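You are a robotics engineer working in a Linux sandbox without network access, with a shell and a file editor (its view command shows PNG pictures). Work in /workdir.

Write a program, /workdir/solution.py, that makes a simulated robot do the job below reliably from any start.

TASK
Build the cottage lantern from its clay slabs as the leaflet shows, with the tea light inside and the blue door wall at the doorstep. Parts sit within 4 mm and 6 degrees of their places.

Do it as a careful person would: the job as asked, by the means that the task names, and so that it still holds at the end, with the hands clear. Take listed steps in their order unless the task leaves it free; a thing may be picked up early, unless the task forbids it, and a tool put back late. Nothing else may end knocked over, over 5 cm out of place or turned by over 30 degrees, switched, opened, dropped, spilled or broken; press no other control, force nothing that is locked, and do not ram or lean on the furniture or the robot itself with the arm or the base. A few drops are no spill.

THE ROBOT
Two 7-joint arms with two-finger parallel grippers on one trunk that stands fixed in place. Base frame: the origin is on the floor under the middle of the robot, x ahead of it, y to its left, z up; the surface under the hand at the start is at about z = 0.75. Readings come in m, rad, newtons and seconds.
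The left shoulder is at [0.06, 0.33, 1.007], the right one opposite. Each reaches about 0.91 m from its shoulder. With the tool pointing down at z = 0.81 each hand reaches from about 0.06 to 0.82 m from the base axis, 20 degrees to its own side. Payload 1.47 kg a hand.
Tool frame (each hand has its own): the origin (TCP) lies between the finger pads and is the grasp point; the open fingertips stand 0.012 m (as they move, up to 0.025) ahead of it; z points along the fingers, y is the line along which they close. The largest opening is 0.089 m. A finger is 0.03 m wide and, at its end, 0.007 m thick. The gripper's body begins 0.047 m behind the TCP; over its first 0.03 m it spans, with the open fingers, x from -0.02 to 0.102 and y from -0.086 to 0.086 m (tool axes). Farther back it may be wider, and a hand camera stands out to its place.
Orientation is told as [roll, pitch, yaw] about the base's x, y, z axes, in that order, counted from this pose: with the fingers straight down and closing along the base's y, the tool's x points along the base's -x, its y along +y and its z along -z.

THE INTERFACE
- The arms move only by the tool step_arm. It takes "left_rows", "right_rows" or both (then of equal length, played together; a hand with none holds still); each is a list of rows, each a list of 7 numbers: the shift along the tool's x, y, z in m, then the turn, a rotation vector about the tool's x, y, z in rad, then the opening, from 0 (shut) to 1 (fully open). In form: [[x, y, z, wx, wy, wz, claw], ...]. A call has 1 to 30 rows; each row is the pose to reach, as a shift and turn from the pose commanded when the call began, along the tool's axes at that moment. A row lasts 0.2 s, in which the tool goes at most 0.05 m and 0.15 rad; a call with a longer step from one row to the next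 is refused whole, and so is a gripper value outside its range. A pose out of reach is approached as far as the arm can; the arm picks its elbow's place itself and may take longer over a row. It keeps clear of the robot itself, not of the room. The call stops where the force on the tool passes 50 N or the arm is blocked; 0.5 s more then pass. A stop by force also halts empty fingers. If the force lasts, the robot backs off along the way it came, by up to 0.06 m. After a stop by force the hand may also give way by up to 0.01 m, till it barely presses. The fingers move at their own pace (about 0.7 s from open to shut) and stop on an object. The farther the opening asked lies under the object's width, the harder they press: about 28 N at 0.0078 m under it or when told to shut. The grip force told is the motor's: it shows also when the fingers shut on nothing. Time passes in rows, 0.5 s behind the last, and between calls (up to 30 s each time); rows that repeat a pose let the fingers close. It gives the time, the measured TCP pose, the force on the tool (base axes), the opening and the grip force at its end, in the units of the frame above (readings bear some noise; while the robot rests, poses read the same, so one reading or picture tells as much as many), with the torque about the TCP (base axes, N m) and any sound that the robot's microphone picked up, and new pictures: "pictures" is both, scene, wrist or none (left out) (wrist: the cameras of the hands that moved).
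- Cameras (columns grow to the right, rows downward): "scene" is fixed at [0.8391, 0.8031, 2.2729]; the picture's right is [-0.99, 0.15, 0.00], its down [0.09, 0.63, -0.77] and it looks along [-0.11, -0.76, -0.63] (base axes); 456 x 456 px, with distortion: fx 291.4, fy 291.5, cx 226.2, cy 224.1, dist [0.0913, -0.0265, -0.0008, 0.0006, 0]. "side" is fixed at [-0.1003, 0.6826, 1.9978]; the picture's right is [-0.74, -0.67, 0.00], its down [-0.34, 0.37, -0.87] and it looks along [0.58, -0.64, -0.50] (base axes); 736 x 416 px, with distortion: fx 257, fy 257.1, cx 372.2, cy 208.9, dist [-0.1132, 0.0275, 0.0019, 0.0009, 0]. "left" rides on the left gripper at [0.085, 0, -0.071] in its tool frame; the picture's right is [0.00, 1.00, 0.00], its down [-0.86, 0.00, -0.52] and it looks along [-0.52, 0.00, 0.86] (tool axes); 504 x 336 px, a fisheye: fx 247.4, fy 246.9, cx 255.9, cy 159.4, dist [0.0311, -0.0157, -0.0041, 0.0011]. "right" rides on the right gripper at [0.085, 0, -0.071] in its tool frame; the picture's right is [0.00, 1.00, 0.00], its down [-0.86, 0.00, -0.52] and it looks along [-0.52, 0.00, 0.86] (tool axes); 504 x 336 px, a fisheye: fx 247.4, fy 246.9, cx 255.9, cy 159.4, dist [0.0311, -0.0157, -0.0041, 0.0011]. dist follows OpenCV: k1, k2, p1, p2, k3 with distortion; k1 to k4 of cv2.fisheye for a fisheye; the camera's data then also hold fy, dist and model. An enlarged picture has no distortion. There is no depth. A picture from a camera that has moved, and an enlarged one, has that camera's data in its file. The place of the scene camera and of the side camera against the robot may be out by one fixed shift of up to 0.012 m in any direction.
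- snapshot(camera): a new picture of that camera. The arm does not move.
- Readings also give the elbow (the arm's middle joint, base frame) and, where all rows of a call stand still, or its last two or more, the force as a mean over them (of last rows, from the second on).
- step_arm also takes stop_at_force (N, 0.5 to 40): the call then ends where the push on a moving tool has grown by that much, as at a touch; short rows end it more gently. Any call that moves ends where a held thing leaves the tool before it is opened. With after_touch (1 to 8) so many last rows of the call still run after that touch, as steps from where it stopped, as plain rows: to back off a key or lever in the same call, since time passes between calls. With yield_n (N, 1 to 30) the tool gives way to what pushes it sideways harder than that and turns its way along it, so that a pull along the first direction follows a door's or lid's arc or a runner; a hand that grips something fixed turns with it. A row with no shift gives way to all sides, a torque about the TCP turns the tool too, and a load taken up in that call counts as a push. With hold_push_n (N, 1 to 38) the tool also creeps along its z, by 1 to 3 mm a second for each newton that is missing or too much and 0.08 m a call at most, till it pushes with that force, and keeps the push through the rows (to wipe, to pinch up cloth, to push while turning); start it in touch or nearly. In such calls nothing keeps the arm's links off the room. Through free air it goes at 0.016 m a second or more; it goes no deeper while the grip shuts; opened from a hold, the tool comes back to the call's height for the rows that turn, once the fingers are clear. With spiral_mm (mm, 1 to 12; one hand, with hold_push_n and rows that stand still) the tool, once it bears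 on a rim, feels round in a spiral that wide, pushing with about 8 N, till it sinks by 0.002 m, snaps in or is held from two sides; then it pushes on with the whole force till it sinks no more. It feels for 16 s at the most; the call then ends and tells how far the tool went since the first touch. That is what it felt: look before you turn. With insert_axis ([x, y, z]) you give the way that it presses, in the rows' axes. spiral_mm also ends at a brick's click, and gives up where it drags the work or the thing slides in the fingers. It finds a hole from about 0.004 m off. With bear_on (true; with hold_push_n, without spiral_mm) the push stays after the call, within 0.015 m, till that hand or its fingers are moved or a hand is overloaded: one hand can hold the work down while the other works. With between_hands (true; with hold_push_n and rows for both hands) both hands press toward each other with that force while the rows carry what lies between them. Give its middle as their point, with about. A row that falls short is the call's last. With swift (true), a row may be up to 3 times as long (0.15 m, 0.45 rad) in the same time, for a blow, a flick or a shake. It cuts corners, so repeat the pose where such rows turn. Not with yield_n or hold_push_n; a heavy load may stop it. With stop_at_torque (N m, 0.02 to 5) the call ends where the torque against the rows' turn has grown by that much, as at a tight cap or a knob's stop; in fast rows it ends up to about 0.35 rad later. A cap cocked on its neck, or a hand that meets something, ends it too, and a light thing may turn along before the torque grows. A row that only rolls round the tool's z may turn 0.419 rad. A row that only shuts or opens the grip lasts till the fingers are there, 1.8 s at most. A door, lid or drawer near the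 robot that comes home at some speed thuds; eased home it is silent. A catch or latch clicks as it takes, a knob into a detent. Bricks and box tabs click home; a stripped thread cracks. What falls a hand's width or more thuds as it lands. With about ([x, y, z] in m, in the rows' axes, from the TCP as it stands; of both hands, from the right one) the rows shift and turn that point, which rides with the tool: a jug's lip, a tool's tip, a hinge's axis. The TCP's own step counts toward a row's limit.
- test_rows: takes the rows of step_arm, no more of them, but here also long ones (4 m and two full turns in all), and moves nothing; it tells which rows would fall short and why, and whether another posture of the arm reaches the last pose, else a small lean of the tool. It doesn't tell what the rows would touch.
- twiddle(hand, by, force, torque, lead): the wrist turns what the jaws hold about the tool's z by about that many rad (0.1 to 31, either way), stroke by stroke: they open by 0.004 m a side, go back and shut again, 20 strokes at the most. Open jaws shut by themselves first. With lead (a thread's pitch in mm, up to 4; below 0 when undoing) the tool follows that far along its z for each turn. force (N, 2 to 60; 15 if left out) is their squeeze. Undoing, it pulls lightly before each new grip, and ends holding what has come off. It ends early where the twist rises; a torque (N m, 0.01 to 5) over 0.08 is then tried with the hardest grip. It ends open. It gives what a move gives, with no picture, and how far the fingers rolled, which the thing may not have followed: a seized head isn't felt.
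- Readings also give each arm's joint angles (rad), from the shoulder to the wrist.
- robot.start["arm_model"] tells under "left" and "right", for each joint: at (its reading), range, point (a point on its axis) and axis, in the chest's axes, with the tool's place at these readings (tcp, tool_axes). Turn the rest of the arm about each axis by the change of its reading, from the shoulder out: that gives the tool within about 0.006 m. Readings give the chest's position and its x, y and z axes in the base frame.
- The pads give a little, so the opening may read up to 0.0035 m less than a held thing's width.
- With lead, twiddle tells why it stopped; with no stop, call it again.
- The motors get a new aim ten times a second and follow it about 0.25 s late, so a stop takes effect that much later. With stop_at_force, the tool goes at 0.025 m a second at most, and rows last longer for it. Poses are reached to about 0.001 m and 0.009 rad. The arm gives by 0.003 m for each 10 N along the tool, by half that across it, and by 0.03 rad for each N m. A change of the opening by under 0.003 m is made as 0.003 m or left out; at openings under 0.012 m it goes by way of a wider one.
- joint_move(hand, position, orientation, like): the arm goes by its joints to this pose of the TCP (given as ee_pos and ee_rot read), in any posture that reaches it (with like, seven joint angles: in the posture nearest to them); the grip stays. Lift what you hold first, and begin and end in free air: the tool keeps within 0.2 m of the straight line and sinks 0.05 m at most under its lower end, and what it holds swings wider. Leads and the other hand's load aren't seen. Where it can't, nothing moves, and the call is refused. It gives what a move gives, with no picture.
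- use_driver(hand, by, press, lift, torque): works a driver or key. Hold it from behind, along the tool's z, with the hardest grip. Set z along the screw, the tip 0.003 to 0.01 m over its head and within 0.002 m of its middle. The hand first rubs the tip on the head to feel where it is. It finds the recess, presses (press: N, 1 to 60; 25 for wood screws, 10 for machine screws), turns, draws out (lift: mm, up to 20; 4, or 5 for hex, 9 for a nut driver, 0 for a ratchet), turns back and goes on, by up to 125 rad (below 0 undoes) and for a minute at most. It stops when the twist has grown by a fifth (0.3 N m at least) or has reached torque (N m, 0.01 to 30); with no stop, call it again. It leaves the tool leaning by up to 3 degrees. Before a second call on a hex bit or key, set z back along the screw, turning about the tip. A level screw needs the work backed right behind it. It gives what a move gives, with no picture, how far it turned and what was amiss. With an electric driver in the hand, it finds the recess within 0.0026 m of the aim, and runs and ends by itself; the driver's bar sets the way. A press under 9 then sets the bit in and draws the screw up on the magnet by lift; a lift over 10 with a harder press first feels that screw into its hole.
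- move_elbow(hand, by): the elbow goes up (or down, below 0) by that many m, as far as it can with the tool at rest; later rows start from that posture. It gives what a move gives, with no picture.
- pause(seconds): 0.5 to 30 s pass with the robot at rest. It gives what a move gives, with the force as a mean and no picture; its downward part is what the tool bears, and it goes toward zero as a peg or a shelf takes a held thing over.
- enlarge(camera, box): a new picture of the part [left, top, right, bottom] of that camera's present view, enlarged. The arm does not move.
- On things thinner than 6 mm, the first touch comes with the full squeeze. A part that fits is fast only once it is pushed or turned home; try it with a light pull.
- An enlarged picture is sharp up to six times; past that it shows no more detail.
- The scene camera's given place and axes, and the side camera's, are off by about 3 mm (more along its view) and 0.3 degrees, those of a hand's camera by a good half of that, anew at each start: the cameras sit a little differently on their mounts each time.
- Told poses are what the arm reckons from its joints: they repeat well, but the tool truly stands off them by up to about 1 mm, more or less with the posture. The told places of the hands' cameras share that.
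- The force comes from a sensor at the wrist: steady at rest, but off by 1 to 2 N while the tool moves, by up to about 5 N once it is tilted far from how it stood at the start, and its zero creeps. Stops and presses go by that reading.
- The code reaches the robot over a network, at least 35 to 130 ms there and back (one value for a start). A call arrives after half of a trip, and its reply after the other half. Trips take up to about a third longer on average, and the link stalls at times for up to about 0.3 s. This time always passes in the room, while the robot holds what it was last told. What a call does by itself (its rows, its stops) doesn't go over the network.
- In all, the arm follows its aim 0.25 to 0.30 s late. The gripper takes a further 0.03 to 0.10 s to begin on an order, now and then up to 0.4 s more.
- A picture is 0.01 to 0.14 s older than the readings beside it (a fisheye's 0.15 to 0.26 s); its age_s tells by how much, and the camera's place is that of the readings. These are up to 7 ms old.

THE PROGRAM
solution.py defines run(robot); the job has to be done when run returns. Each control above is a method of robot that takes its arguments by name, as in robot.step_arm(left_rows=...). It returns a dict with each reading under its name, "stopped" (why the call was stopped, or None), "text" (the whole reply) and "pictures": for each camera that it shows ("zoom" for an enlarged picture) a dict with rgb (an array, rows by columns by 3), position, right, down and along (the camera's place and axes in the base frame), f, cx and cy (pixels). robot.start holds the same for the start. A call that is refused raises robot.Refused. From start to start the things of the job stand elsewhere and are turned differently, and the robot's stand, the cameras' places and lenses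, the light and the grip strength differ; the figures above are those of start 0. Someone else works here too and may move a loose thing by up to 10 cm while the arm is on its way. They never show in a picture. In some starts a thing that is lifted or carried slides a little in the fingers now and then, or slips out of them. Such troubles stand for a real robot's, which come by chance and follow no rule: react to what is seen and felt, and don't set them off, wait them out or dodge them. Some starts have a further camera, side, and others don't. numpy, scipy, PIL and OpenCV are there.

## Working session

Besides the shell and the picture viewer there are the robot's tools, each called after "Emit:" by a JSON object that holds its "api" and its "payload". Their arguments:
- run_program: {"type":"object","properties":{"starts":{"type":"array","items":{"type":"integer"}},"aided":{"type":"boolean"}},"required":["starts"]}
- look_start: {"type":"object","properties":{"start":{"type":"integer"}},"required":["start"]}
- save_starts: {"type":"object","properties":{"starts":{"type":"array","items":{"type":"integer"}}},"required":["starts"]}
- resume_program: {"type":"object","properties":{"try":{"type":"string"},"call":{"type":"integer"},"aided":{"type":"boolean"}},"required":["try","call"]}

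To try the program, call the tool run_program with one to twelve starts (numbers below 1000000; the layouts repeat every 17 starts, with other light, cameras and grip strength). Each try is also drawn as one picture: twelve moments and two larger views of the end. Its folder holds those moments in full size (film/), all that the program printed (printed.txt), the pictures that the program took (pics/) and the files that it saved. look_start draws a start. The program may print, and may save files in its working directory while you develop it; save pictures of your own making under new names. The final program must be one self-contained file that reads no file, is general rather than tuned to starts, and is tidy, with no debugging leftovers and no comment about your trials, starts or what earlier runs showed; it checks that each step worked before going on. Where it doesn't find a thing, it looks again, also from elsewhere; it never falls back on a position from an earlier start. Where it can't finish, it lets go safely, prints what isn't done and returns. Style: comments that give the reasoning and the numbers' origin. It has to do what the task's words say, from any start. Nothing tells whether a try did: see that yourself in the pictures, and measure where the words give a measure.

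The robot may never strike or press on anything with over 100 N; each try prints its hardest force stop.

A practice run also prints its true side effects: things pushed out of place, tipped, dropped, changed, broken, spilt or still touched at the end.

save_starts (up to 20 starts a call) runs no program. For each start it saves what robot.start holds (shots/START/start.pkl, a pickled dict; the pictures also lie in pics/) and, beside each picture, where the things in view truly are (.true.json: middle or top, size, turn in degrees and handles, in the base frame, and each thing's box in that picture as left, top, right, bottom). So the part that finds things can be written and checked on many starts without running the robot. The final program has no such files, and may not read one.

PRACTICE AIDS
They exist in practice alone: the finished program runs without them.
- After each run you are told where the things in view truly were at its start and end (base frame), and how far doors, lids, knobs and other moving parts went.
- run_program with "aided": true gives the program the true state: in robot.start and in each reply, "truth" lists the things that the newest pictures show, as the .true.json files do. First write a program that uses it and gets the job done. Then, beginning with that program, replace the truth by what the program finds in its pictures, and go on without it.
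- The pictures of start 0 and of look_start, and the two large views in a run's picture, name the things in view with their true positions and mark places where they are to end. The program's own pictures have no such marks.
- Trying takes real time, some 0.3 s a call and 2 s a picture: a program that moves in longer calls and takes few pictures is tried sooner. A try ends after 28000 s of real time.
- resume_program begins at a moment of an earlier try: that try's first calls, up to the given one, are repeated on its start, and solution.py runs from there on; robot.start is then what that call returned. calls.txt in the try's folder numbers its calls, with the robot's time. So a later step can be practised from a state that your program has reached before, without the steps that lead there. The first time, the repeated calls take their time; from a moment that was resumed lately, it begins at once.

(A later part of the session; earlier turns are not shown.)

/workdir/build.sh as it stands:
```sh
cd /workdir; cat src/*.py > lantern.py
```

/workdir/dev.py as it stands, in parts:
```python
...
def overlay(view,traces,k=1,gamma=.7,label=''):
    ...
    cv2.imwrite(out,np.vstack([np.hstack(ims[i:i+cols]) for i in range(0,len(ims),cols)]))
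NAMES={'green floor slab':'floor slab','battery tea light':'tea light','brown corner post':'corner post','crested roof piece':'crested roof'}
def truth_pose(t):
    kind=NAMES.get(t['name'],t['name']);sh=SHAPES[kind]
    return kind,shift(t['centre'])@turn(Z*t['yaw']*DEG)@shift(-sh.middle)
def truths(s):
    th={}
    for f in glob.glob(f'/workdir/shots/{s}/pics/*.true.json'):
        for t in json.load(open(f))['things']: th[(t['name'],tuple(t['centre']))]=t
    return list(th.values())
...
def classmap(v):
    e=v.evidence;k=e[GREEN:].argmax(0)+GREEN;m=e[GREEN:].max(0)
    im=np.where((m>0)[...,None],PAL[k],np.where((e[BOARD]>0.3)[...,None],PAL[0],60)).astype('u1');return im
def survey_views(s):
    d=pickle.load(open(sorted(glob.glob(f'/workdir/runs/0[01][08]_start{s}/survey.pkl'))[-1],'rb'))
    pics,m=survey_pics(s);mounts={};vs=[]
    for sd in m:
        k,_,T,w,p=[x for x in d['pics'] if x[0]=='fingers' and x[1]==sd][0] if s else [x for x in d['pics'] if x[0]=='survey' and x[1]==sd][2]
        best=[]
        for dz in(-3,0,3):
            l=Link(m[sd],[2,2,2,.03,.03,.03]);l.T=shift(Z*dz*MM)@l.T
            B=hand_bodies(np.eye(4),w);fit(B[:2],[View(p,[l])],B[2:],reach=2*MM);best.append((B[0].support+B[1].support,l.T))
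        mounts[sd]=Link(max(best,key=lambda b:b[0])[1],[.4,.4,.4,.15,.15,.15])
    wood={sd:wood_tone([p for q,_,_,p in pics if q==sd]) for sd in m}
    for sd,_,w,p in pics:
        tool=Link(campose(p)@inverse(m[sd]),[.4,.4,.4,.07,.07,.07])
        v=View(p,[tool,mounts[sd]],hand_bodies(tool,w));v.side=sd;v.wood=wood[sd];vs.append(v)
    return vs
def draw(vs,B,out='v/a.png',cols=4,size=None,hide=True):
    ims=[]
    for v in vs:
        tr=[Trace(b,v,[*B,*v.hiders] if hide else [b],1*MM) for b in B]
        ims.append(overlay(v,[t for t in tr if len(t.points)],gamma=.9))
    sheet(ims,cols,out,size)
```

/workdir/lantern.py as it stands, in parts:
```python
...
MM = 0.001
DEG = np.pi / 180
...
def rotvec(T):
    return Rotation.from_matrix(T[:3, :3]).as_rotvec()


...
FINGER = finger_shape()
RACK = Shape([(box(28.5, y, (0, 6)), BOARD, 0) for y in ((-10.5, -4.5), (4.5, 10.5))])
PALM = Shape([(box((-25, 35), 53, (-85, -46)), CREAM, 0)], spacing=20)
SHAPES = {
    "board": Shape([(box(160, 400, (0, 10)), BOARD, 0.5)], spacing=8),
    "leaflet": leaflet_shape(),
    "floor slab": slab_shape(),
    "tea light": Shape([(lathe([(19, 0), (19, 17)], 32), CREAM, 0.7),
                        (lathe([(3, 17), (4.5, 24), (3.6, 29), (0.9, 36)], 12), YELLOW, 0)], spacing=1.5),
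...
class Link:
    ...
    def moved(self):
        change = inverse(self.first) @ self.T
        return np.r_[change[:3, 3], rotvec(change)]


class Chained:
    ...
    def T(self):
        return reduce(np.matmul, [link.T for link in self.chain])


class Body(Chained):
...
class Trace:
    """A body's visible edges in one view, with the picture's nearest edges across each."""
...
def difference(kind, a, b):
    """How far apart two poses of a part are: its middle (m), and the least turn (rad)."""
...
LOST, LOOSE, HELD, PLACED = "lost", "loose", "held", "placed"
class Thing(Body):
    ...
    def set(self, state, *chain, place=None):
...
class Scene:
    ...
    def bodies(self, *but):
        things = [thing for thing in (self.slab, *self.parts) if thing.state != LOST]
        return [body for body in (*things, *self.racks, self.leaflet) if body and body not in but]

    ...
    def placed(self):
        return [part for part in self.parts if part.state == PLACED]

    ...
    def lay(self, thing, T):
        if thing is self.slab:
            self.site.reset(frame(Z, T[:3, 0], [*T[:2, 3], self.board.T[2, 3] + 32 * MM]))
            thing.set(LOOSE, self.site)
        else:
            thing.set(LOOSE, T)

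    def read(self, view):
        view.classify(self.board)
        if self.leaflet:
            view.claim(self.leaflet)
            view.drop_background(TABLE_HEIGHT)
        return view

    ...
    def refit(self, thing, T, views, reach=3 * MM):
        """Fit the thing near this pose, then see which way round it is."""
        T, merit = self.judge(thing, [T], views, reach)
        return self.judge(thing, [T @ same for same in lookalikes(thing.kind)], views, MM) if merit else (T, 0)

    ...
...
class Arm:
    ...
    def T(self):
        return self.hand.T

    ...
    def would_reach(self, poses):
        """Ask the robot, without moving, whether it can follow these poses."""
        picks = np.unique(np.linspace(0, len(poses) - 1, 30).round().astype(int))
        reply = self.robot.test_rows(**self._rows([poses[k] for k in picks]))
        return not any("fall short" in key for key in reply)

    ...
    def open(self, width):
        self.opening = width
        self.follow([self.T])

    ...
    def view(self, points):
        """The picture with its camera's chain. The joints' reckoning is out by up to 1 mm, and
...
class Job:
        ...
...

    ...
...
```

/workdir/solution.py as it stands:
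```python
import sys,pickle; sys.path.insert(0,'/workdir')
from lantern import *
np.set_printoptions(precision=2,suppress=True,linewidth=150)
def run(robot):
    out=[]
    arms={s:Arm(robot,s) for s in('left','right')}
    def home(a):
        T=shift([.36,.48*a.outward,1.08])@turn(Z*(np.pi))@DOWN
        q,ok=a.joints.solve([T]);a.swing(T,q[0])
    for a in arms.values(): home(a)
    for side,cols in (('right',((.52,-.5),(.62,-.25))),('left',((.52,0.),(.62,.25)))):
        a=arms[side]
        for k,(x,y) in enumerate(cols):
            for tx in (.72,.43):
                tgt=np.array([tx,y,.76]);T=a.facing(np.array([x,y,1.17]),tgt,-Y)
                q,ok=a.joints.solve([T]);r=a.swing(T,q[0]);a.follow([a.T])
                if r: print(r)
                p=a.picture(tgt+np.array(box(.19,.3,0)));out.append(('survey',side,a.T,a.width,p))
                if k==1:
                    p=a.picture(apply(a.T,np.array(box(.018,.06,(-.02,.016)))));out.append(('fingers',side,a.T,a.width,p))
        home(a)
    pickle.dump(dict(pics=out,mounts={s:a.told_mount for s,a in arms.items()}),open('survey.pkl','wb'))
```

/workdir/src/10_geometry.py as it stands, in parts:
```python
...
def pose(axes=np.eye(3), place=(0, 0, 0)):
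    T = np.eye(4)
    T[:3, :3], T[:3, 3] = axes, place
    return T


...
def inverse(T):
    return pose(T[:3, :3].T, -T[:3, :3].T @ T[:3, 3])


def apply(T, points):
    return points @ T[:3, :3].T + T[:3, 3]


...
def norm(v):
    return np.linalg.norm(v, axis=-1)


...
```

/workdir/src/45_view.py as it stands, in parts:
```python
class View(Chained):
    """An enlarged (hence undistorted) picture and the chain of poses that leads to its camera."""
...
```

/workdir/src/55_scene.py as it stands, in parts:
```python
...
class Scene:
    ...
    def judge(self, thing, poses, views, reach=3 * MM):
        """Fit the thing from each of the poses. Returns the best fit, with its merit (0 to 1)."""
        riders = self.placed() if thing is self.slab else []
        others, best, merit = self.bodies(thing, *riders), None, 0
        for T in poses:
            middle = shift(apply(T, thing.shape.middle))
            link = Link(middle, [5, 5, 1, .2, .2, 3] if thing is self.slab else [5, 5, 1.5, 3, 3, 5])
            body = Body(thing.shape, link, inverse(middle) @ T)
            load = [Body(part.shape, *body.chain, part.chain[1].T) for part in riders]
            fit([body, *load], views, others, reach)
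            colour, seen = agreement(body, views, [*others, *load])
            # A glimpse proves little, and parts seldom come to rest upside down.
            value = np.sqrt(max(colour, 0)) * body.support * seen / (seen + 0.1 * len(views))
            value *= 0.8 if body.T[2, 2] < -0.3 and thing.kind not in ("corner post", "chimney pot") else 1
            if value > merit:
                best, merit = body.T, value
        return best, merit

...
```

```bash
        fit([self.board, *bodies], views, self.bodies(*things), 3 * MM, cameras=True)
        for thing, body in zip(things, bodies):
            self.lay(thing, self.settled(thing.shape, body.T))

    def line_up(self, view, held=None, reach=2 * MM):
        """Fit the slab, what stands on it and the part in the hand to one picture. What the
        camera and the joints are out by then shifts them all alike, and drops out.

        Placed parts have up to 0.6 mm of play. The pads fix a held part but for a slide
        between them: along the tool's x and z, and a turn about its y.
        """
        bodies = [self.slab, *self.placed()]
        self.lay(self.slab, self.site.T)
        self.site.reset(self.site.T, [3, 3, .7, .1, .1, 1])
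        for part in bodies[1:]:
            part.chain[1].reset(part.seat, [.6, .6, .4, .7, .7, 1])
        if held:
            held.chain[1].reset(held.chain[1].T, [2, .2, 2, .3, 3, .3])
            bodies.append(held)
        fit(bodies, [view], self.bodies(*bodies), reach, cameras=True)

'''+s[b:]
s=s.replace('''    def set(self, state, *chain, place=None):
        if self.place:''','''    def set(self, state, *chain, place=None):
        """A placed part's chain is the site and its seat; a held one's the hand, a slide and the grip."""
        if self.place:''')
s=s.replace('''        if place:
            place.part = self
        if chain:
            self.chain = Chained(chain).chain
''','''        if chain:
            self.chain = Chained(chain).chain
        if place:
            place.part, self.seat = self, self.chain[1].T
''')
s=s.replace("self.kind, self.state, self.place = kind, LOST, None","self.kind, self.state, self.place, self.seat = kind, LOST, None, None")
s=s.replace("supports = [part for part in self.parts if part.state == PLACED and part.kind == place.rests_on]","supports = [part for part in self.placed() if part.kind == place.rests_on]")
s=s.replace("inverse(part.place.T), spot) - spot)","inverse(part.seat), spot) - spot)")
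open('src/55_scene.py','w').write(s)
EOF
cat > src/70_plan.py <<'EOF'


# ------------------------------------------------------------------ choosing holds and routes

LEAN = 70 * DEG   # a hand that leans further has its wrist on the table
BACK = 0.06       # how far the hand stands back along its fingers before and after a grip
HOVER = 0.03      # how far over its entry a part waits for the first look
DETOUR = 5        # what one more grip costs; a lean of 30 degrees costs 1

Choice = namedtuple("Choice", "cost pose opening", defaults=(np.inf, None, None))
# A route's first leg: the arm, its hold and opening, and the part's pose at the leg's end.
Leg = namedtuple("Leg", "cost action arm hold width opening pose", defaults=(np.inf, *[None] * 6))


def cheapest(options, default):
    return min(options, key=lambda option: option.cost, default=default)


class Station:
    """One arm at a part that has any of these poses: what each hold costs there.

    bound is the part of the cost that is quick to tell: lean, weighted by care, and strain.
    The hand must be able to rise by rise with the part, and to back off without it.
    """

    def __init__(self, arm, room, holds, poses, rise, care=1, spares=(16 * MM, 8 * MM), extra=0):
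        self.arm, self.room, self.holds, self.poses, self.rise, self.spares = arm, room, holds, poses, rise, spares
        self.tools = poses[:, None] @ holds.T
        lean = np.arccos(np.clip(-self.tools[..., 2, 2], -1, 1))
        self.bound = (np.where(lean < LEAN, care * (lean / (30 * DEG)) ** 2, np.inf) + extra
                      + np.maximum(arm.strain(self.tools), arm.strain(shift(rise * Z) @ self.tools)))
        self.choose = lru_cache(None)(self._choose)

    def _choose(self, k):
        """The best of the poses for this hold."""
        best = Choice()
        for s in np.argsort(self.bound[:, k])[:8]:
            if self.bound[s, k] + 0.5 < best.cost:
                best = cheapest([best, self.exact(s, k)], None)
        return best

    def exact(self, s, k):
        T, width, best = self.tools[s, k], self.holds.width[k], Choice()
        if self.bound[s, k] == np.inf:
            return best
        way = [T, T @ shift(-BACK / 2 * Z), T @ shift(-BACK * Z)]
        way += [shift(height * Z) @ T for height in np.linspace(0, self.rise, int(self.rise / 0.03) + 2)[1:]]
        for narrow, spare in enumerate(self.spares):
            boxes = hand_boxes(width, min(width + spare, FULL_WIDTH))
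            # The ground's height is known a millimetre better than the things' places.
            clear = self.room.over_ground(T, box_corners(boxes)) + MM
            for step in way:
                if clear > 2.5 * MM:
                    clear = min(clear, self.room.around(step, boxes, 12 * MM))
            cost = self.bound[s, k] + (6 * MM / clear) ** 2 + narrow if clear > 2.5 * MM else np.inf
            best = cheapest([best, Choice(cost, self.poses[s], min(width + spare, FULL_WIDTH))], None)
            if clear > 6 * MM:
                break
        if best.cost < np.inf:
            q, solved = self.arm.joints.solve([T, way[2], way[-1]])
            if solved.all() and self.room.round_forearm(self.arm.joints.forward(q)[1][0]) > 15 * MM:
                return best
        return Choice()


def usable_holds(holds, stations, limit=lambda: np.inf):
    """Yields (cost, index) of the holds that work at all the stations, promising ones first,
    till no further one can get under the limit."""
    bound = holds.cost + sum(station.bound.min(0) for station in stations)
    for k in np.argsort(bound):
        if not bound[k] + 0.5 < limit():
            return
        cost = holds.cost[k] if holds.fits(k) else np.inf
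        for station in stations:
            if cost < limit():
                cost += station.choose(k).cost
        if cost < limit():
            yield cost, k


def best_hold(holds, stations, limit=np.inf):
    best = [limit, None]
    for best[:] in usable_holds(holds, stations, lambda: best[0]):
        pass
    return best if best[1] is not None else [np.inf, None]


class Planner:
    """Routes of one part to one place: direct, by way of a free spot, or from hand to hand."""

    def __init__(self, scene, arms, part, place):
        self.scene, self.arms, self.part, self.place = scene, arms, part, place
        self.room = Room(scene.bodies(part), scene.ground)
        self.all = holds_of(part.kind)
        self.sources = [(arm, one_hold(inverse(arm.grip), arm.pinch), []) for arm in arms if arm.held is part]
        self.sources = self.sources or [(arm, self.all, [Station(arm, self.room, self.all, part.T[None], BACK)])
                                        for arm in arms]
        self.targets = {arm: self.target(arm, self.all) for arm in arms}

    def target(self, arm, holds):
        """A lean counts double at the house, and the fingers need to open by 4 mm a side only."""
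        poses = self.scene.goal(self.place) @ symmetries(self.part.kind)
        return Station(arm, self.room, holds, poses, self.place.entry + HOVER, 2, [8 * MM])

    def leg(self, cost, source, k, action, end):
        """A part at rest is first of all taken; a held one goes on to the end station."""
        arm, holds, start = source
        if cost == np.inf:
            return Leg()
        choice = (start[0] if start else end).choose(k)
        return Leg(cost, "take" if start else action, arm, holds.T[k], holds.width[k], choice.opening, choice.pose)

    def carry(self, action, station_for, limit):
        best = Leg(limit)
        for source in self.sources:
            arm, holds, start = source
            end = station_for(arm, holds)
            cost, k = best_hold(holds, [*start, end], best.cost)
            best = cheapest([best, self.leg(cost, source, k, action, end)], None)
        return best if best.action else Leg()

    def direct(self, limit=np.inf):
        return self.carry("place", lambda arm, holds: self.targets[arm] if holds is self.all else self.target(arm, holds), limit)

    def free_spots(self, axes):
        """Poses on the board, with the part turned like this but for its heading, that leave
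        20 mm all round it; those nearest to both arms come first."""
        shape, board = self.part.shape, self.scene.board.T
        grid = np.array(list(itertools.product(np.arange(-0.14, 0.15, 0.02), np.arange(-0.38, 0.39, 0.02), [0])))
        grid = apply(board, grid)
        spots, outline = [], np.array(box(*shape.bounds))
        for count, at in enumerate(grid[np.argsort(norm(grid[:, :2] - [0.42, 0]))]):
            for heading in (np.arange(4) / 4 + count % 3 / 12) * 2 * np.pi:
                T = pose(board[:3, :3], at) @ turn(heading * Z) @ pose(axes) @ shift(-shape.middle)
                T = shift((at[2] + 10 * MM - apply(T, shape.hull)[:, 2].min()) * Z) @ T
                inside = (np.abs(apply(inverse(board) @ T, outline)[:, :2]) < [0.148, 0.388]).all()
                if inside and self.room.around(T, shape.bounds[None]) > 20 * MM:
                    spots.append(T)
        return np.array(spots[:240:3]).reshape(-1, 4, 4)

    @cached_property
    def parking(self):
        """Spots where the part can stand upright, and what it costs to go on from each."""
        spots = self.free_spots(np.eye(3))
        onward = np.full(len(spots), np.inf)
        for arm in self.arms:
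            cost, k = best_hold(self.all, [self.targets[arm]])
            if k is not None and len(spots):
                again = Station(arm, self.room, one_hold(self.all.T[k], self.all.width[k]), spots, BACK)
                onward = np.minimum(onward, [DETOUR + cost + again.exact(s, 0).cost for s in range(len(spots))])
        return spots[onward < np.inf], onward[onward < np.inf]

    def car_park(self, arm, holds):
        spots, onward = self.parking
        return Station(arm, self.room, holds, spots, BACK, extra=onward[:, None])

    def by_parking(self, limit):
        return self.carry("park", self.car_park, limit) if len(self.parking[0]) else Leg()

    def meeting(self, giver, given, taker, taken):
        """Where the part can be for both holds: over the board, each hand leaning in from its side."""
        near_edge = self.scene.board.T[0, 3] - 0.16
        poses = turns(Rotation.random(3000, random_state=0).as_rotvec())
        poses = shift([max(0.42, near_edge + 0.03), 0, 1.0]) @ poses @ shift(-self.part.shape.middle)
        sides = [(arm, poses @ hold) for arm, hold in ((giver, given), (taker, taken))]
        cost = sum(arm.strain(tools) + 6 * (1 - tools[:, :3, 2] @ unit(np.array([0.3, -arm.outward, -0.7])))
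                   for arm, tools in sides)
        order = np.argsort(cost)[:30]
        solved = np.all([arm.joints.solve(tools[order] @ shift(-back * Z))[1] for arm, tools in sides for back in (0, BACK)], 0)
        return Choice(cost[order[solved][0]], poses[order[solved][0]]) if solved.any() else Choice()

    def by_handover(self, limit):
        best = Leg(limit)
        for (giver, holds, start), parked in itertools.product(self.sources, (False, True)):
            if parked and (best.action or not len(self.parking[0])):
                continue
            taker = next(arm for arm in self.arms if arm is not giver)
            end = self.car_park(taker, self.all) if parked else self.targets[taker]
            firsts = list(itertools.islice(usable_holds(holds, start), 120))
            seconds = list(itertools.islice(usable_holds(self.all, [end]), 120)) if firsts else []
            for (cost, a), (more, b) in sorted(itertools.product(firsts, seconds), key=lambda pair: pair[0][0] + pair[1][0]):
                cost += more + DETOUR
                if cost + 1 > best.cost:
                    break
                clear = hands_apart(holds.T[a], holds.width[a], self.all.T[b], self.all.width[b])
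                if clear > 4 * MM and cost + (10 * MM / clear) ** 2 + 0.5 < best.cost:
                    where = self.meeting(giver, holds.T[a], taker, self.all.T[b])
                    cost += (10 * MM / clear) ** 2 + where.cost
                    if cost < best.cost:
                        best = (self.leg(cost, (giver, holds, start), a, None, None) if start else
                                Leg(cost, "hand over", taker, self.all.T[b], self.all.width[b], self.all.width[b] + 12 * MM, where.pose))
        return best if best.action else Leg()

    def way_out(self):
        """Somewhere to set a held part down, upright or as it lay."""
        spots = np.vstack([self.free_spots(np.eye(3)), self.free_spots(self.part.lay[:3, :3]), self.part.lay[None]])
        return self.carry("park", lambda arm, holds: Station(arm, self.room, holds, spots, BACK), np.inf)


def hands_apart(given, given_width, taken, taken_width):
    """The least distance between two hands on one part, as they open and back off."""
    rel = inverse(given) @ taken
    if norm(apply(rel, -0.09 * Z) + 0.09 * Z) < 0.09:   # the palms are 0.06 m thick at the least
        return 0
    boxes = hand_boxes(given_width, given_width + 12 * MM)
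    boxes[:, 2, 0] -= BACK / 2
    return min(gap(apply(rel, hand_shape(round(taken_width / MM) + spare).cloud), boxes, 15 * MM) for spare in (0, 12))


def next_leg(scene, arms, place):
    """The first leg of the cheapest route that gets a part into the place."""
    parts = [arm.held for arm in arms if arm.held] or [part for part in scene.parts if part.kind == place.kind and part.state == LOOSE]
    planners = [Planner(scene, arms, part, place) for part in parts]
    best, chosen = Leg(), None
    for way in (Planner.direct, Planner.by_parking, Planner.by_handover):
        for planner in planners:
            if way is Planner.direct or best.cost > 2 * DETOUR:
                leg = way(planner, best.cost)
                if leg.cost < best.cost:
                    best, chosen = leg, planner.part
    return best, chosen
EOF
sed -i 's/from functools import lru_cache, reduce/from functools import cached_property, lru_cache, reduce/' src/10_geometry.py
cat > src/80_job.py <<'EOF'


# ------------------------------------------------------------------ moving through free air

class Mover:
    """Plans and makes one arm's way to a pose, clear of the things and the other hand."""

    MARGIN = 0.02   # for moves by the joints, whose path is known only roughly

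    def __init__(self, scene, arm, other):
        self.arm, self.scene = arm, scene
        bodies = [*scene.bodies(arm.held), Body(hand_shape(round(other.width / MM)), other.T)]
        self.room = Room(bodies, scene.ground)
        self.solids = [(np.eye(4), hand_boxes(arm.width, arm.width))]
        if arm.held:
            self.solids.append((arm.grip, arm.held.shape.bounds[None]))

    def clearance(self, T):
        return min(self.room.around(T @ at, boxes) for at, boxes in self.solids)

    def aloft(self, T):
        """Whether the pose is in free air, and higher than a post, wherever one may now stand."""
        lowest = min(apply(T @ at, box_corners(boxes))[:, 2].min() for at, boxes in self.solids)
        return lowest > TABLE_HEIGHT + 0.102 + self.MARGIN and self.clearance(T) > self.MARGIN

    def gates(self, T):
        """Poses in free air above this one, as (height, pose, posture). Where the arm can't
        reach straight up, they lie toward the shoulder."""
        inward = unit((self.arm.joints.shoulder - T[:3, 3]) * [1, 1, 0])
        least, gates = min(2 * MM, 0.8 * self.clearance(T)), []
        for height in (0, 0.03, 0.06, 0.10, 0.15, 0.21):
            poses = [shift(height * (Z + pull * inward)) @ T for pull in (0, 0.3, 0.7, 1.2)]
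            q, solved = self.arm.joints.solve(poses)
            gates += [(height, poses[k], q[k]) for k in np.flatnonzero(solved)[:1] if self.aloft(poses[k])
                      and all(self.clearance(step) >= least for step in between(T, poses[k], 0.02))]
        return gates

    def can_swing(self, first, last):
        poses, pivots, _ = self.arm.joints.forward(np.linspace(first, last, 24))
        return all(self.aloft(T) and self.room.round_forearm(joints) > self.MARGIN
                   for T, joints in zip(poses[1:-1], pivots[1:-1]))

    def leap(self, T):
        """Up, across by the joints, and down. Returns whether there was such a way."""
        arm = self.arm
        starts = [(0, arm.T, arm.q)] * int(self.aloft(arm.T)) + [gate for gate in self.gates(arm.T) if gate[0]]
        for start, end in sorted(itertools.product(starts, self.gates(T)), key=lambda pair: pair[0][0] + pair[1][0]):
            if self.can_swing(start[2], end[2]):
                if start[0]:
                    arm.insist(arm.go(start[1]))
                refusal = arm.swing(end[1], end[2])
                if refusal and offset(arm.T, start[1])[0] < 5 * MM:
                    continue
                arm.insist(refusal)
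                arm.insist(arm.go(T, 0.02))
                return True
        return False

    def travel(self, T):
        arm = self.arm
        apart, turned = offset(arm.T, T)
        way = between(arm.T, T, 0.015)
        if apart < 0.05 and turned < 0.3 and all(self.clearance(step) > 5 * MM for step in way):
            return arm.insist(arm.follow(way))
        hub = shift([0.45, 0.22 * arm.outward, 1.1]) @ turn(np.pi * Z) @ DOWN
        if not (self.leap(T) or self.leap(hub) and self.leap(T)):
            arm.failures.append(T)
            raise Trouble(f"the {arm.side} hand has no free way")


# ------------------------------------------------------------------ the job

TOUCH = 5   # newtons; the force reading is off by 1 to 2 N while the tool moves


class Job:
    def __init__(self, robot):
        self.arms = [Arm(robot, side) for side in ("right", "left")]
        self.scene = Scene()
        self.surveys = 0

    def other(self, arm):
        return next(other for other in self.arms if other is not arm)

    def travel(self, arm, T):
        Mover(self.scene, arm, self.other(arm)).travel(T)

    def go_home(self, arm):
        if offset(arm.T, arm.home)[0] > 0.02:
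            self.travel(arm, arm.home)

    def look(self, arm, points):
        view = arm.view(points)
        other = self.other(arm)
        view.hiders += hand_bodies(other.T, other.width)
        return self.scene.read(view) if arm.wood is not None else view

    # -------------------------------------------------------------- surveying

    def overview(self, arm):
        """Four pictures of this arm's half of the bench: two from its near side, two from
        above its far side. Each further survey looks from a little elsewhere."""
        first = arm.wood is None
        self.go_home(self.other(arm))
        arm.open(FULL_WIDTH)
        across = {-1: (-0.45, -0.2, -0.08, -0.33), 1: (0.05, 0.3, 0.4, 0.17)}[arm.outward]
        views = []
        for y, (x, z, ahead) in zip(across, [(0.45, 1.14, 0.62)] * 2 + [(0.64, 1.17, 0.52)] * 2):
            target = np.array([ahead, y, TABLE_HEIGHT])
            eye = np.array([x, y, z]) + CHANCE.uniform(-1, 1, 3) * [0.02, 0.05, 0] * min(self.surveys, 1)
            self.travel(arm, arm.facing(eye, target, -Y))
            if first and len(views) == 1:
                arm.calibrate()
            views.append(self.look(arm, target + np.array(box(0.19, 0.3, 0))))
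        mount = Link(arm.mount, [.4, .4, .4, .15, .15, .15])
        arm.wood = wood_tone(views) if first else arm.wood
        for view in views:
            view.chain[1], view.wood = mount, arm.wood
        return [self.scene.read(view) for view in views] if first else views

    def survey(self):
        """Look at the whole bench, and bring all that is known about it up to date."""
        scene = self.scene
        views = [view for arm in self.arms if not arm.held for view in self.overview(arm)]
        self.surveys += 1
        scene.take_stock(views)

    # -------------------------------------------------------------- taking and setting down

    def take(self, part, leg):
        arm, scene, giver = leg.arm, self.scene, self.other(leg.arm)
        if giver.held is not part:
            self.go_home(giver)
        planned = part.T @ leg.hold
        arm.open(leg.opening)
        self.travel(arm, planned @ shift(-BACK * Z))
        view = self.look(arm, apply(part.T, np.array(box(*(part.shape.bounds + [-0.015, 0.015])))))
        T, merit = scene.refit(part, part.T, [view])
        if merit < FOUND:
            raise Trouble(f"the {part.kind} isn't where it was")
        apart, turned = offset(planned, T @ leg.hold)
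        if part.state == LOOSE:
            part.lay = scene.settled(part.shape, T)
            scene.lay(part, part.lay)
            if apart > 6 * MM or turned > 8 * DEG:
                return   # the hold has to be chosen anew
            T = part.lay
        tool = T @ leg.hold
        arm.insist(arm.go(tool @ shift(-0.045 * Z)))
        near = tool @ shift(-6 * MM * Z)
        arm.follow(between(arm.T, near, 5 * MM) + between(near, tool, 2 * MM), stop_at_force=TOUCH)
        if offset(arm.T, tool)[0] > 3 * MM:
            arm.failures.append(tool)
            self.withdraw(arm)
            raise Trouble(f"the fingers met something on their way to the {part.kind}")
        arm.open(0)
        if not -4 * MM < arm.width - leg.width < 2 * MM:   # the pads give by up to 3.5 mm
            arm.failures.append(tool)
            arm.open(leg.opening)
            self.withdraw(arm)
            raise Trouble(f"the fingers didn't close on the {part.kind}")
        arm.held, arm.pinch = part, leg.width
        part.set(HELD, arm.hand, np.eye(4), inverse(leg.hold))
        if giver.held is part:
            giver.held = None
            giver.open(giver.pinch + 12 * MM)
            self.withdraw(giver)
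            self.go_home(giver)
        else:
            start = shift(10 * MM * Z) @ arm.T
            arm.insist(arm.follow(between(arm.T, start, 4 * MM) + between(start, shift(BACK * Z) @ arm.T, 0.015)))

    def withdraw(self, arm):
        start = arm.T @ shift(-0.02 * Z)
        arm.insist(arm.follow(between(arm.T, start, 7 * MM) + between(start, arm.T @ shift(-BACK * Z), 0.02)))

    def hand_over(self, part, leg):
        giver = self.other(leg.arm)
        self.go_home(leg.arm)
        self.travel(giver, leg.pose @ inverse(giver.grip))
        self.take(part, leg)

    def set_down(self, part, leg, place):
        """Lower the held part into its place, or without one onto the board, and let go."""
        arm, scene = leg.arm, self.scene
        entry = place.entry if place else 0
        same = inverse(scene.goal(place)) @ leg.pose if place else None

        def seat():
            return scene.goal(place) @ same if place else leg.pose

        def aim(height):
            return shift(height * Z) @ seat() @ inverse(arm.grip)

        def line_up():
            around = np.array(box(*(part.shape.bounds + [-0.025, 0.025])))
            view = self.look(arm, np.vstack([apply(part.T, around), apply(seat(), around)]))
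            scene.line_up(view, part)
            return view

        self.go_home(self.other(arm))
        planned = aim(0)
        self.travel(arm, aim(entry + HOVER))
        line_up()
        apart, turned = offset(planned, aim(0))
        if apart > 6 * MM or turned > 6 * DEG:
            return   # the part has slid, or the slab has moved: the way has to be checked anew
        for attempt in range(4):
            for _ in range(3):
                arm.go(aim(entry + 4 * MM), 5 * MM, stop_at_force=TOUCH)
                line_up()
                if norm((aim(0)[:2, 3] - arm.T[:2, 3])) < 1.5 * MM:
                    break
            if self.lower(arm, aim, entry):
                break
        else:
            arm.failures.append(aim(0))
            arm.insist(arm.go(aim(entry + HOVER), 0.01))
            raise Trouble(f"the {part.kind} doesn't go in")
        arm.held = None
        if place:
            part.set(PLACED, scene.site, place.T @ same, place=place)
        else:
            scene.lay(part, leg.pose)
        arm.open(leg.opening)
        self.withdraw(arm)
        if place:
            scene.line_up(self.look(arm, apply(part.T, np.array(box(*(part.shape.bounds + [-0.03, 0.03]))))))

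    def lower(self, arm, aim, entry):
        """Go down till the part bears on something. Returns whether that is its seat."""
        bottom = aim(-2.5 * MM)
        for _ in range(4):
            heights = [arm.T[2, 3] - aim(0)[2, 3]]
            while heights[-1] > -2.5 * MM:
                # Slowly wherever a touch is to be expected: the arm stops 0.3 s late.
                heights.append(heights[-1] - (4 * MM if 8 * MM < heights[-1] < entry - 5 * MM else 1.5 * MM))
            stopped = arm.follow([aim(height) for height in heights[:-1]] + [bottom], stop_at_force=TOUCH)
            arm.check_hold()
            height = arm.T[2, 3] - aim(0)[2, 3]
            if height < 2 * MM:
                return True
            if height > entry - 3 * MM:
                break
        return False

    # -------------------------------------------------------------- the whole

    def open_places(self):
        """The empty places of the leaflet's first unfinished step, far ones first, so that the
        hand needn't reach over what it has just set."""
        for step in self.scene.steps:
            empty = [place for place in step if not place.part]
            if empty:
                return sorted(empty, key=lambda place: -(self.scene.site.T @ place.T)[0, 3])
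        return []

    def advance(self, places):
        held = [arm.held.kind for arm in self.arms if arm.held]
        for place in places:
            leg, part = next_leg(self.scene, self.arms, place) if held in ([], [place.kind]) else (Leg(), None)
            if leg.action == "take":
                return self.take(part, leg)
            if leg.action == "hand over":
                return self.hand_over(part, leg)
            if leg.action:
                return self.set_down(part, leg, place if leg.action == "place" else None)
        self.let_go()
        raise Trouble(f"no way is found to get the {places[0].kind} into its place")

    def let_go(self):
        for arm in self.arms:
            if arm.held:
                leg = Planner(self.scene, self.arms, arm.held, self.scene.steps[0][0]).way_out()
                if leg.action:
                    self.set_down(arm.held, leg, None)

    def build(self):
        troubles, stale = 0, True
        for _ in range(150):
            try:
                if stale:
                    self.survey()
                    stale = False
                places = self.open_places()
                if not places:
                    break
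                self.advance(places)
            except Trouble as trouble:
                print("Looking again:", trouble)
                troubles, stale = troubles + 1, True
                if troubles > 5:
                    break
        for arm in self.arms:
            self.go_home(arm)


def run(robot):
    Job(robot).build()
EOF
python - <<'EOF'
def sub(path, old, new, count=1):
    s=open(path).read(); assert old in s, (path, old); open(path,'w').write(s.replace(old,new,count))
sub('/workdir/src/60_arm.py','''        self.held = None              # the part in the hand
''','''        self.held = self.pinch = None   # the part in the hand, and its width there
''')
sub('/workdir/src/60_arm.py','''    def would_reach(''','''    def check_hold(self):
        """The pads give by up to 3.5 mm; fingers that have shut further have lost the part."""
        if self.held and self.width < self.pinch - 4.5 * MM:
            part, self.held = self.held, None
            part.set(LOST, part.T)
            raise Trouble(f"the {part.kind} has slipped out of the fingers")

    def insist(self, stopped):
        """Go on only if a move has run to its end, with the load still in the hand."""
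        self.check_hold()
        if stopped:
            self.failures.append(self.T)
            raise Trouble(f"the {self.side} arm stopped: {stopped}")

    def would_reach(''')
sub('/workdir/src/55_scene.py','''    def add_racks(self):''','''    def take_stock(self, views):
        """Check each known thing against a survey's views, then seek those that are lost."""
        first = self.board is None
        if first:
            self.find_furniture(views)
            if self.board is None:
                raise Trouble("the board isn't found")
        for thing in (self.slab, *self.parts):
            if thing.state == LOOSE:
                T, merit = self.refit(thing, thing.T, views)
                self.lay(thing, self.settled(thing.shape, T)) if merit > FOUND else thing.set(LOST)
        if self.slab.state == LOST and self.find(self.slab, views) < FOUND:
            raise Trouble("the floor slab isn't found")
        self.adjust(views)
        self.drop_missing(views)
        for part in self.parts:
            if part.state == LOST:
                self.find(part, views)
        self.adjust(views)
        if not self.racks:
            self.add_racks()

    def add_racks(self):''')
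sub('/workdir/src/55_scene.py',"self.kind, self.state, self.place, self.seat = kind, LOST, None, None","self.kind, self.state, self.place, self.seat, self.lay = kind, LOST, None, None, None")
EOF
sh build.sh && python -c "import lantern"
```

```text
(no output)
```

```bash
cd /workdir && cat >> dev.py <<'EOF'

import io,copyreg,time,sys
np.set_printoptions(precision=2,suppress=True,linewidth=170)
ALL=dict(SHAPES,finger=FINGER,rack=RACK,palm=PALM)
class P(pickle.Pickler):
    def persistent_id(s,o):
        if isinstance(o,Shape): return next((k for k,v in ALL.items() if v is o),None)
        if getattr(o,'IS_ROBOT',0) is True: return 'robot'
    def reducer_override(s,o):
        if isinstance(o,View):
            d=dict(o.__dict__);d['smooth']=cv2.imencode('.png',(o.smooth*256).astype('u2'))[1];d['evidence']=None
            return (mkview,(d,))
        return NotImplemented
def mkview(d):
    v=View.__new__(View);v.__dict__.update(d);v.smooth=cv2.imdecode(d['smooth'],-1).astype('f4')/256;return v
class U(pickle.Unpickler):
    def persistent_load(s,k): return ALL.get(k)
def dump(o,f): P(open(f,'wb')).dump(o)
def load(f): return U(open(f,'rb')).load()
def short(k): return k.replace(' wall','').replace('corner ','').replace('ridge ','').replace('floor ','')
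def report(scene,tr,lim=3):
    """errors of the loose things against truth records"""
    out=[];E=[]
    for t in (scene.slab,*scene.parts):
        if t.state==LOST: out.append(short(t.kind)+':LOST');continue
        c=apply(t.T,t.shape.middle);d=[(norm(c-x['centre']),x) for x in tr if NAMES.get(x['name'],x['name'])==t.kind]
        tilt=np.arccos(np.clip(t.T[2,2],-1,1))/DEG
        if not d or (t.kind=='crested roof' and min(x[0] for x in d)>.05):
            out.append(f"{short(t.kind)}@{(c*1000).round().astype(int)}t{tilt:.0f}");continue
        e,x=min(d,key=lambda x:x[0]);E.append(e*1000)
        a=difference(t.kind,t.T,truth_pose(x)[1])[1]/DEG if not x['tilt'] else abs(tilt-x['tilt'])
        if e*1000>lim or a>5: out.append(f"{short(t.kind)}:err{e*1000:.0f}/{a:.0f}d")
    return f"med {np.median(E):.1f} "+' '.join(out)
class FakeRobot:
    IS_ROBOT=True
    def __init__(s,k): s.start=pickle.load(open(f'/workdir/shots/{k}/start.pkl','rb'))
EOF
cat > t10.py <<'EOF'
from dev import *
for s in map(int,sys.argv[1:]):
    vs=survey_views(s);t0=time.time();sc=Scene()
    for v in vs: sc.read(v)
    sc.take_stock(vs)
    print(s,round(time.time()-t0),report(sc,truths(s)))
    dump(sc,f'v/scene{s}.pkl')
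    draw([vs[k] for k in (0,2,4,6,3,7)],sc.bodies()+[sc.board],cols=3,out=f'v/s{s}.png')
EOF
sed -i 's/fit(B\[:2\],\[View(p,\[l\])\],B\[2:\],reach=2\*MM)/fit(B[:2],[View(p,[l])],B[2:],reach=2*MM,cameras=True)/; s/wood_tone(\[p for q,_,_,p in pics if q==sd\])/wood_tone([View(p,[]) for q,_,_,p in pics if q==sd])/' dev.py
export OMP_NUM_THREADS=1; (python t10.py 0 1 2 3 > v/o1.txt 2>&1 &) ; python t10.py 6 8 11 16; sleep 5; cat v/o1.txt
```

```text
6 16 med 2.8 beam:err3/0d chimney roof@[ 670 -368  801]t0 crested roof@[ 512 -390  795]t1 door:err3/0d window:err4/0d gable:err4/0d gable:err3/1d short grey:err3/1d chimney pot@[ 765 -265  761]t0
8 15 med 1.0 chimney roof@[ 636 -280  801]t0 crested roof@[ 786 -423  788]t1 window:err5/17d gable:LOST short grey:err3/10d chimney pot@[ 459 -179  762]t180
11 16 med 2.3 beam:err1/7d chimney roof@[ 616 -304  800]t0 crested roof@[ 394 -422  789]t5 window:err3/0d gable:err8/2d short grey:err3/0d chimney pot@[350 -86 759]t90
16 15 med 2.0 chimney roof@[ 610 -412  795]t4 crested roof@[ 560 -276  794]t0 chimney pot@[ 401 -394  771]t2
0 16 med 1.7 chimney roof@[ 636 -413  801]t0 crested roof@[ 655 -326  795]t0 post:err2/90d gable:err3/0d chimney pot@[ 538 -386  771]t180
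1 16 med 0.9 chimney roof@[ 663 -291  797]t5 crested roof@[ 621 -170  795]t0 post:err1/91d gable:err5/0d short grey:LOST chimney pot@[ 347 -276  760]t90
2 16 med 2.2 chimney roof@[ 670 -231  799]t0 crested roof@[ 610 -335  793]t0 crested roof:LOST long grey:err4/0d chimney pot@[ 466 -301  770]t0
3 15 med 2.1 chimney roof@[ 672 -515  795]t4 crested roof@[ 804 -397  789]t4 post:err3/89d chimney pot@[ 555 -394  772]t13
```

```bash
cd /workdir && cat > t13.py <<'EOF'
from dev import *
def desc(leg,part):
    if not leg.action: return 'NONE'
    T=(part.T if leg.action=='take' else leg.pose)@leg.hold
    return f"{leg.action}:{leg.arm.side[0]} c{leg.cost:.1f} t{np.arccos(min(1,-T[2,2]))/DEG:.0f} w{leg.width*1000:.0f}"
def dry(sc,s,only=None):
    job=Job(FakeRobot(s));job.scene=sc
    for step in sc.steps:
      for place in sorted(step,key=lambda p:-(sc.site.T@p.T)[0,3]):
        o=[];t0=time.time()
        for _ in range(7):
            leg,part=next_leg(sc,job.arms,place);o.append(desc(leg,part))
            arm=leg.arm
            if not leg.action:
                for a in job.arms: a.held=None
                c=[p for p in sc.parts if p.kind==place.kind and p.state!=PLACED]
                c[0].set(PLACED,sc.site,place.T,place=place);break
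            if leg.action in('take','hand over'):
                for a in job.arms: a.held=None
                arm.hand.T=(part.T if leg.action=='take' else leg.pose)@leg.hold;arm.held,arm.pinch=part,leg.width
                part.set(HELD,arm.hand,np.eye(4),inverse(leg.hold))
            elif leg.action=='park': arm.held=None;sc.lay(part,leg.pose);o[-1]+=str((leg.pose[:2,3]*1000).round())
            else: arm.held=None;part.set(PLACED,sc.site,inverse(sc.site.T)@leg.pose,place=place);break
        if len(o)>2 or only is None or leg.cost>only: print(f"{s} {short(place.kind):12s}{time.time()-t0:4.0f}s",' | '.join(o),flush=True)
if __name__=='__main__':
    for s in map(int,sys.argv[2:]): dry(load(f'v/scene{s}.pkl'),s,float(sys.argv[1]) or None)
EOF
export OMP_NUM_THREADS=1; timeout 550 python t13.py 0 0
```

```text
0 tea light      2s take:r c1.4 t0 w38 | place:r c0.7 t0 w38
0 post           0s take:r c1.1 t0 w24 | place:r c0.9 t0 w24
0 post           0s take:r c0.5 t0 w24 | place:r c0.3 t0 w24
0 post           0s take:r c0.5 t1 w24 | place:r c0.3 t0 w24
0 post           4s take:r c8.9 t0 w24 | hand over:l c6.7 t38 w24 | place:l c0.8 t15 w24
0 long grey      0s take:r c0.9 t0 w8 | place:r c0.6 t0 w8
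0 short grey     1s take:l c0.8 t0 w8 | place:l c0.6 t0 w8
0 short grey     5s take:l c6.5 t0 w8 | park:l c5.8 t0 w8[478.   5.] | take:r c0.5 t0 w8 | place:r c0.2 t0 w8
0 door           0s take:r c0.7 t0 w8 | place:r c0.4 t0 w8
0 window         0s take:r c1.5 t15 w8 | place:r c0.8 t15 w8
0 window         0s take:l c0.8 t0 w8 | place:l c0.6 t0 w8
0 gable          0s take:l c1.0 t0 w8 | place:l c0.7 t0 w8
0 gable          0s take:l c2.2 t15 w8 | place:l c1.7 t15 w8
0 beam           0s take:r c1.0 t3 w14 | place:r c0.2 t0 w14
0 crested roof   0s take:r c0.8 t0 w10 | place:r c0.5 t0 w10
0 crested roof   0s take:r c0.5 t0 w10 | place:r c0.3 t0 w10
0 chimney roof   0s take:r c0.5 t0 w22 | place:r c0.3 t0 w22
0 chimney pot   40s NONE
```

```bash
cd /workdir && sed -i 's/thing.kind not in ("corner post", "chimney pot") else 1/thing.kind != "corner post" else 1/' src/55_scene.py && sh build.sh && export OMP_NUM_THREADS=1; (timeout 560 python t13.py 3 1 3 11 > v/o1.txt 2>&1 &) ; timeout 500 python t13.py 3 6 16 2 2>&1 | tail -30; sleep 20; cat v/o1.txt
```

```text
6 post           4s take:r c7.5 t0 w24 | hand over:l c5.9 t45 w24 | place:l c0.2 t0 w24
6 short grey     8s take:l c6.0 t0 w8 | park:l c5.8 t0 w8[447.  -9.] | take:r c0.5 t0 w8 | place:r c0.2 t0 w8
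6 beam          19s take:r c16.7 t0 w14 | park:r c7.3 t0 w14[ 529. -288.] | take:r c1.1 t0 w14 | place:r c0.4 t0 w14
16 post           6s take:r c7.4 t0 w24 | hand over:l c5.9 t52 w24 | place:l c0.2 t0 w24
16 beam          19s take:r c11.7 t45 w14 | place:r c5.1 t45 w14
2 post           6s take:r c7.5 t0 w24 | hand over:l c5.9 t52 w24 | place:l c0.3 t0 w24
2 short grey     6s NONE
2 gable          0s take:l c4.4 t30 w8 | place:l c3.2 t30 w8
2 beam           5s take:l c10.0 t0 w23 | hand over:r c6.4 t45 w14 | place:r c0.3 t0 w14
2 crested roof   0s NONE
1 short grey     0s NONE
1 beam           7s take:r c10.0 t0 w23 | hand over:l c6.5 t53 w14 | place:l c0.2 t0 w14
1 chimney pot   42s take:r c12.4 t30 w21 | place:r c9.1 t60 w21
3 short grey     6s take:l c6.1 t0 w8 | park:l c5.8 t0 w8[497.  -3.] | take:r c0.6 t0 w8 | place:r c0.3 t0 w8
3 short grey     5s take:l c7.6 t0 w8 | park:l c6.9 t0 w8[497.  -3.] | take:r c1.6 t0 w8 | place:r c1.4 t0 w8
3 gable          0s take:l c5.3 t30 w8 | place:l c3.7 t30 w8
11 post           5s take:r c7.5 t0 w24 | hand over:l c5.9 t49 w24 | place:l c0.3 t0 w24
11 post           5s take:r c7.5 t0 w24 | hand over:l c6.0 t52 w24 | place:l c0.3 t0 w24
11 post           4s take:r c7.4 t0 w24 | hand over:l c5.9 t52 w24 | place:l c0.2 t0 w24
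```

```bash
cd /workdir && cat > wrap.py <<'EOF'
"""dev wrapper: logs, dumps and overlays around lantern.py (a frozen copy is imported by solution.py)"""
import traceback
from dev import *
import lantern as L
LOG=None;ROB=None;N=[0]
def log(*a): print(f"[{ROB.n}]",*a,file=LOG,flush=True)
class Proxy:
    IS_ROBOT=True
    def __init__(s,r): s.r=r;s.start=r.start;s.Refused=r.Refused;s.n=0;s.truth={};s.last=[];s.calls=open('mycalls.txt','w');s.t=0
    def __getattr__(s,name):
        f=getattr(s.r,name)
        def g(**k):
            s.n+=1
            try: r=f(**k)
            except s.Refused as e: log('REFUSED',name,str(e)[:200]);raise
            s.t=r.get('time',s.t)
            side=k.get('hand') or k.get('camera') or ('left' if 'left_rows' in k else 'right')
            if name!='test_rows' and side in('left','right') and side+'_ee_pos' in r:
                rows=k.get(side+'_rows')
                print(s.n,f"{s.t:.1f}",name,side[0],(len(rows),(np.array(rows[-1][:3])*1000).round(1).tolist(),round(rows[-1][6]*88.8)) if rows else '',
                      (np.array(r[side+'_ee_pos'])*1000).round(1),'F',np.array(r[side+'_force']),'w',round(r[side+'_width']*1000,1),r.get('stopped') or '',file=s.calls,flush=True)
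            if r.get('stopped') and 'stop_at_force' not in k: log('STOP',name,r['stopped'][:200])
            snd=[l for l in r.get('text','').split('\n') if 'sound' in l.lower() or 'heard' in l.lower()]
            if snd: log('SOUND',snd)
            if r.get('truth'): s.last=r['truth'];s.seen+=r['truth']
            return r
        return g
def patch(cls,name):
    def deco(f):
        old=getattr(cls,name);setattr(cls,name,lambda *a,**k:f(old,*a,**k))
    return deco
def terr(part):
    d=[np.array(x['centre'])-apply(part.T,part.shape.middle) for x in ROB.last if NAMES.get(x['name'],x['name'])==part.kind]
    return (min(d,key=norm)*1000).round(1) if d else ''
def jpg(view,bodies,name):
    tr=[Trace(b,view,[*bodies,*view.hiders],MM) for b in bodies]
    cv2.imwrite(f'{ROB.n:03d}{name}.jpg',overlay(view,[t for t in tr if len(t.points)],gamma=.8,label=f'{ROB.n}{name}'))
@patch(Scene,'take_stock')
def _(old,sc,views):
    dump((sc,views),f'{ROB.n:03d}stock.pkl');old(sc,views)
    log('stock',report(sc,ROB.seen) if ROB.seen else [short(p.kind) for p in sc.parts if p.state==LOST]);ROB.seen=[]
    dump(sc,f'{ROB.n:03d}scene.pkl');draw(views,sc.bodies()+[sc.board],f'{ROB.n:03d}stock.jpg')
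@patch(Scene,'refit')
def _(old,sc,thing,T,views,*a,**k):
    if len(views)>1: return old(sc,thing,T,views,*a,**k)
    dump((sc,thing,views),f'{ROB.n:03d}refit.pkl');R,m=old(sc,thing,T,views,*a,**k)
    if R is None: log('  refit none');jpg(views[0],[thing],'r');return R,m
    b=Body(thing.shape,R);b.kind=thing.kind;d=difference(thing.kind,T,R)
    log(f"  refit m{m:.2f} moved {d[0]*1000:.1f} {d[1]/DEG:.1f}d",terr(b));jpg(views[0],[b],'r');return R,m
@patch(Scene,'line_up')
def _(old,sc,view,held=None,*a,**k):
    dump((sc,view,held),f'{ROB.n:03d}line.pkl');s0=sc.site.T.copy();r=old(sc,view,held,*a,**k)
    s=f"  line site {(sc.site.T-s0)[:3,3]*1000} {rotvec(inverse(s0)@sc.site.T)[2]/DEG:.2f}d sup {sc.slab.support:.2f}/{sc.slab.seen*1000:.0f}"
    if held:
        H=held.chain[1].T;s+=f" held {H[:3,3]*1000} {rotvec(H)/DEG} sup {held.support:.2f}/{held.seen*1000:.0f}"
    else: s+=' '+' '.join(f"{short(p.kind)[:4]}:{p.support:.1f}/{norm(p.chain[1].moved()[:3])*1000:.1f}" for p in sc.placed() if p.seen>.02)
    log(s);jpg(view,[sc.slab,*sc.placed()]+[held]*(held is not None),'l');return r
@patch(Job,'lower')
def _(old,job,arm,aim,entry,*a,**k):
    e=(arm.T-aim(0))[:3,3]*1000;r=old(job,arm,aim,entry,*a,**k);log('  lower from',e.round(1),'to',((arm.T-aim(0))[:3,3]*1000).round(1),'F',arm.force.round(1),r);return r
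old_next=L.next_leg
def next_leg(sc,arms,place):
    t=time.time();leg,part=old_next(sc,arms,place)
    if leg.action:
        T=(part.T if leg.action=='take' else leg.pose)@leg.hold
        log(f"{short(place.kind)} {leg.action}:{leg.arm.side[0]} c{leg.cost:.1f} t{np.arccos(min(1,-T[2,2]))/DEG:.0f} w{leg.width*1000:.0f} at {(T[:3,3]*1000).round()} {time.time()-t:.0f}s")
    else: log(short(place.kind),'NO LEG');dump(sc,f'{ROB.n:03d}noleg.pkl')
    return leg,part
L.next_leg=next_leg
def say(*a): log('SAY',*a);print(f"[{ROB.n}]",*a)
L.print=say
def run(robot):
    global LOG,ROB
    LOG=open('log.txt','w');ROB=Proxy(robot);ROB.seen=[];t=time.time()
    try: L.run(ROB)
    except Exception: s=traceback.format_exc();log(s);print(s[-600:])
    print('calls',ROB.n,'sim',round(ROB.t),'real',round(time.time()-t))
EOF
cat > dev_sol.py <<'EOF'
import sys; sys.path.insert(0,'/workdir')
from wrap import run
EOF
cp dev_sol.py solution.py; sh build.sh; python -c "import wrap"
```

```text
(no output)
```

Emit:
{"api": "run_program", "payload": {"starts": [0], "aided": true}}

```text
start 0: the program ran to its end; ended at 794 s after 469 calls; force stops 0; side effects: none; picture: runs/011_start0/film.png
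truly, at the start (base frame, m): green floor slab middle [0.62, -0.076, 0.773], turned -90.0 degrees; battery tea light middle [0.481, -0.153, 0.778], turned 165.0 degrees; brown corner post middle [0.532, -0.466, 0.806], turned -31.0 degrees; brown corner post middle [0.397, -0.199, 0.796], turned 54.0 degrees; brown corner post middle [0.535, -0.21, 0.806], turned -40.0 degrees; brown corner post middle [0.718, -0.551, 0.762], turned -7.0 degrees; door wall middle [0.537, 0.119, 0.779], turned -90.0 degrees; long grey wall middle [0.467, 0.12, 0.779], turned -90.0 degrees; short grey wall middle [0.467, 0.25, 0.779], turned -90.0 degrees; short grey wall middle [0.537, 0.249, 0.779], turned -90.0 degrees; window wall middle [0.607, 0.119, 0.779], turned -90.0 degrees; window wall middle [0.677, 0.118, 0.779], turned -90.0 degrees; gable wall middle [0.607, 0.249, 0.795], turned -90.0 degrees; gable wall middle [0.677, 0.248, 0.795], turned -90.0 degrees; ridge beam middle [0.445, -0.033, 0.778], turned -56.0 degrees; crested roof piece middle [0.655, -0.236, 0.795], turned -90.0 degrees
truly, at the end (base frame, m): green floor slab middle [0.621, -0.076, 0.773], turned -90.0 degrees; battery tea light middle [0.621, -0.076, 0.796], turned 157.0 degrees; brown corner post middle [0.579, -0.014, 0.812], turned 90.0 degrees; brown corner post middle [0.664, -0.014, 0.812], turned 0.0 degrees; brown corner post middle [0.663, -0.138, 0.812], turned -90.0 degrees; brown corner post middle [0.578, -0.138, 0.812], turned 179.0 degrees; door wall middle [0.579, -0.077, 0.801], turned -90.0 degrees; long grey wall middle [0.663, -0.076, 0.801], turned 89.0 degrees; short grey wall middle [0.622, -0.014, 0.801], turned -180.0 degrees; short grey wall middle [0.621, -0.138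, 0.801], turned 0.0 degrees; window wall middle [0.664, -0.076, 0.839], turned -90.0 degrees; window wall middle [0.496, -0.036, 0.779], turned 120.0 degrees; gable wall middle [0.607, 0.249, 0.795], turned -90.0 degrees; gable wall middle [0.677, 0.248, 0.795], turned -90.0 degrees; ridge beam middle [0.445, -0.033, 0.778], turned -56.0 degrees; crested roof piece middle [0.655, -0.236, 0.795], turned -90.0 degrees
[308] Looking again: the window wall doesn't go in
[346] Looking again: no way is found to get the long grey wall into its place
[377] Looking again: no way is found to get the long grey wall into its place
[407] Looking again: no way is found to get the long grey wall into its place
[437] Looking again: no way is found to get the long grey wall into its place
[467] Looking again: no way is found to get the long grey wall into its place
calls 469 sim 794 real 488
```

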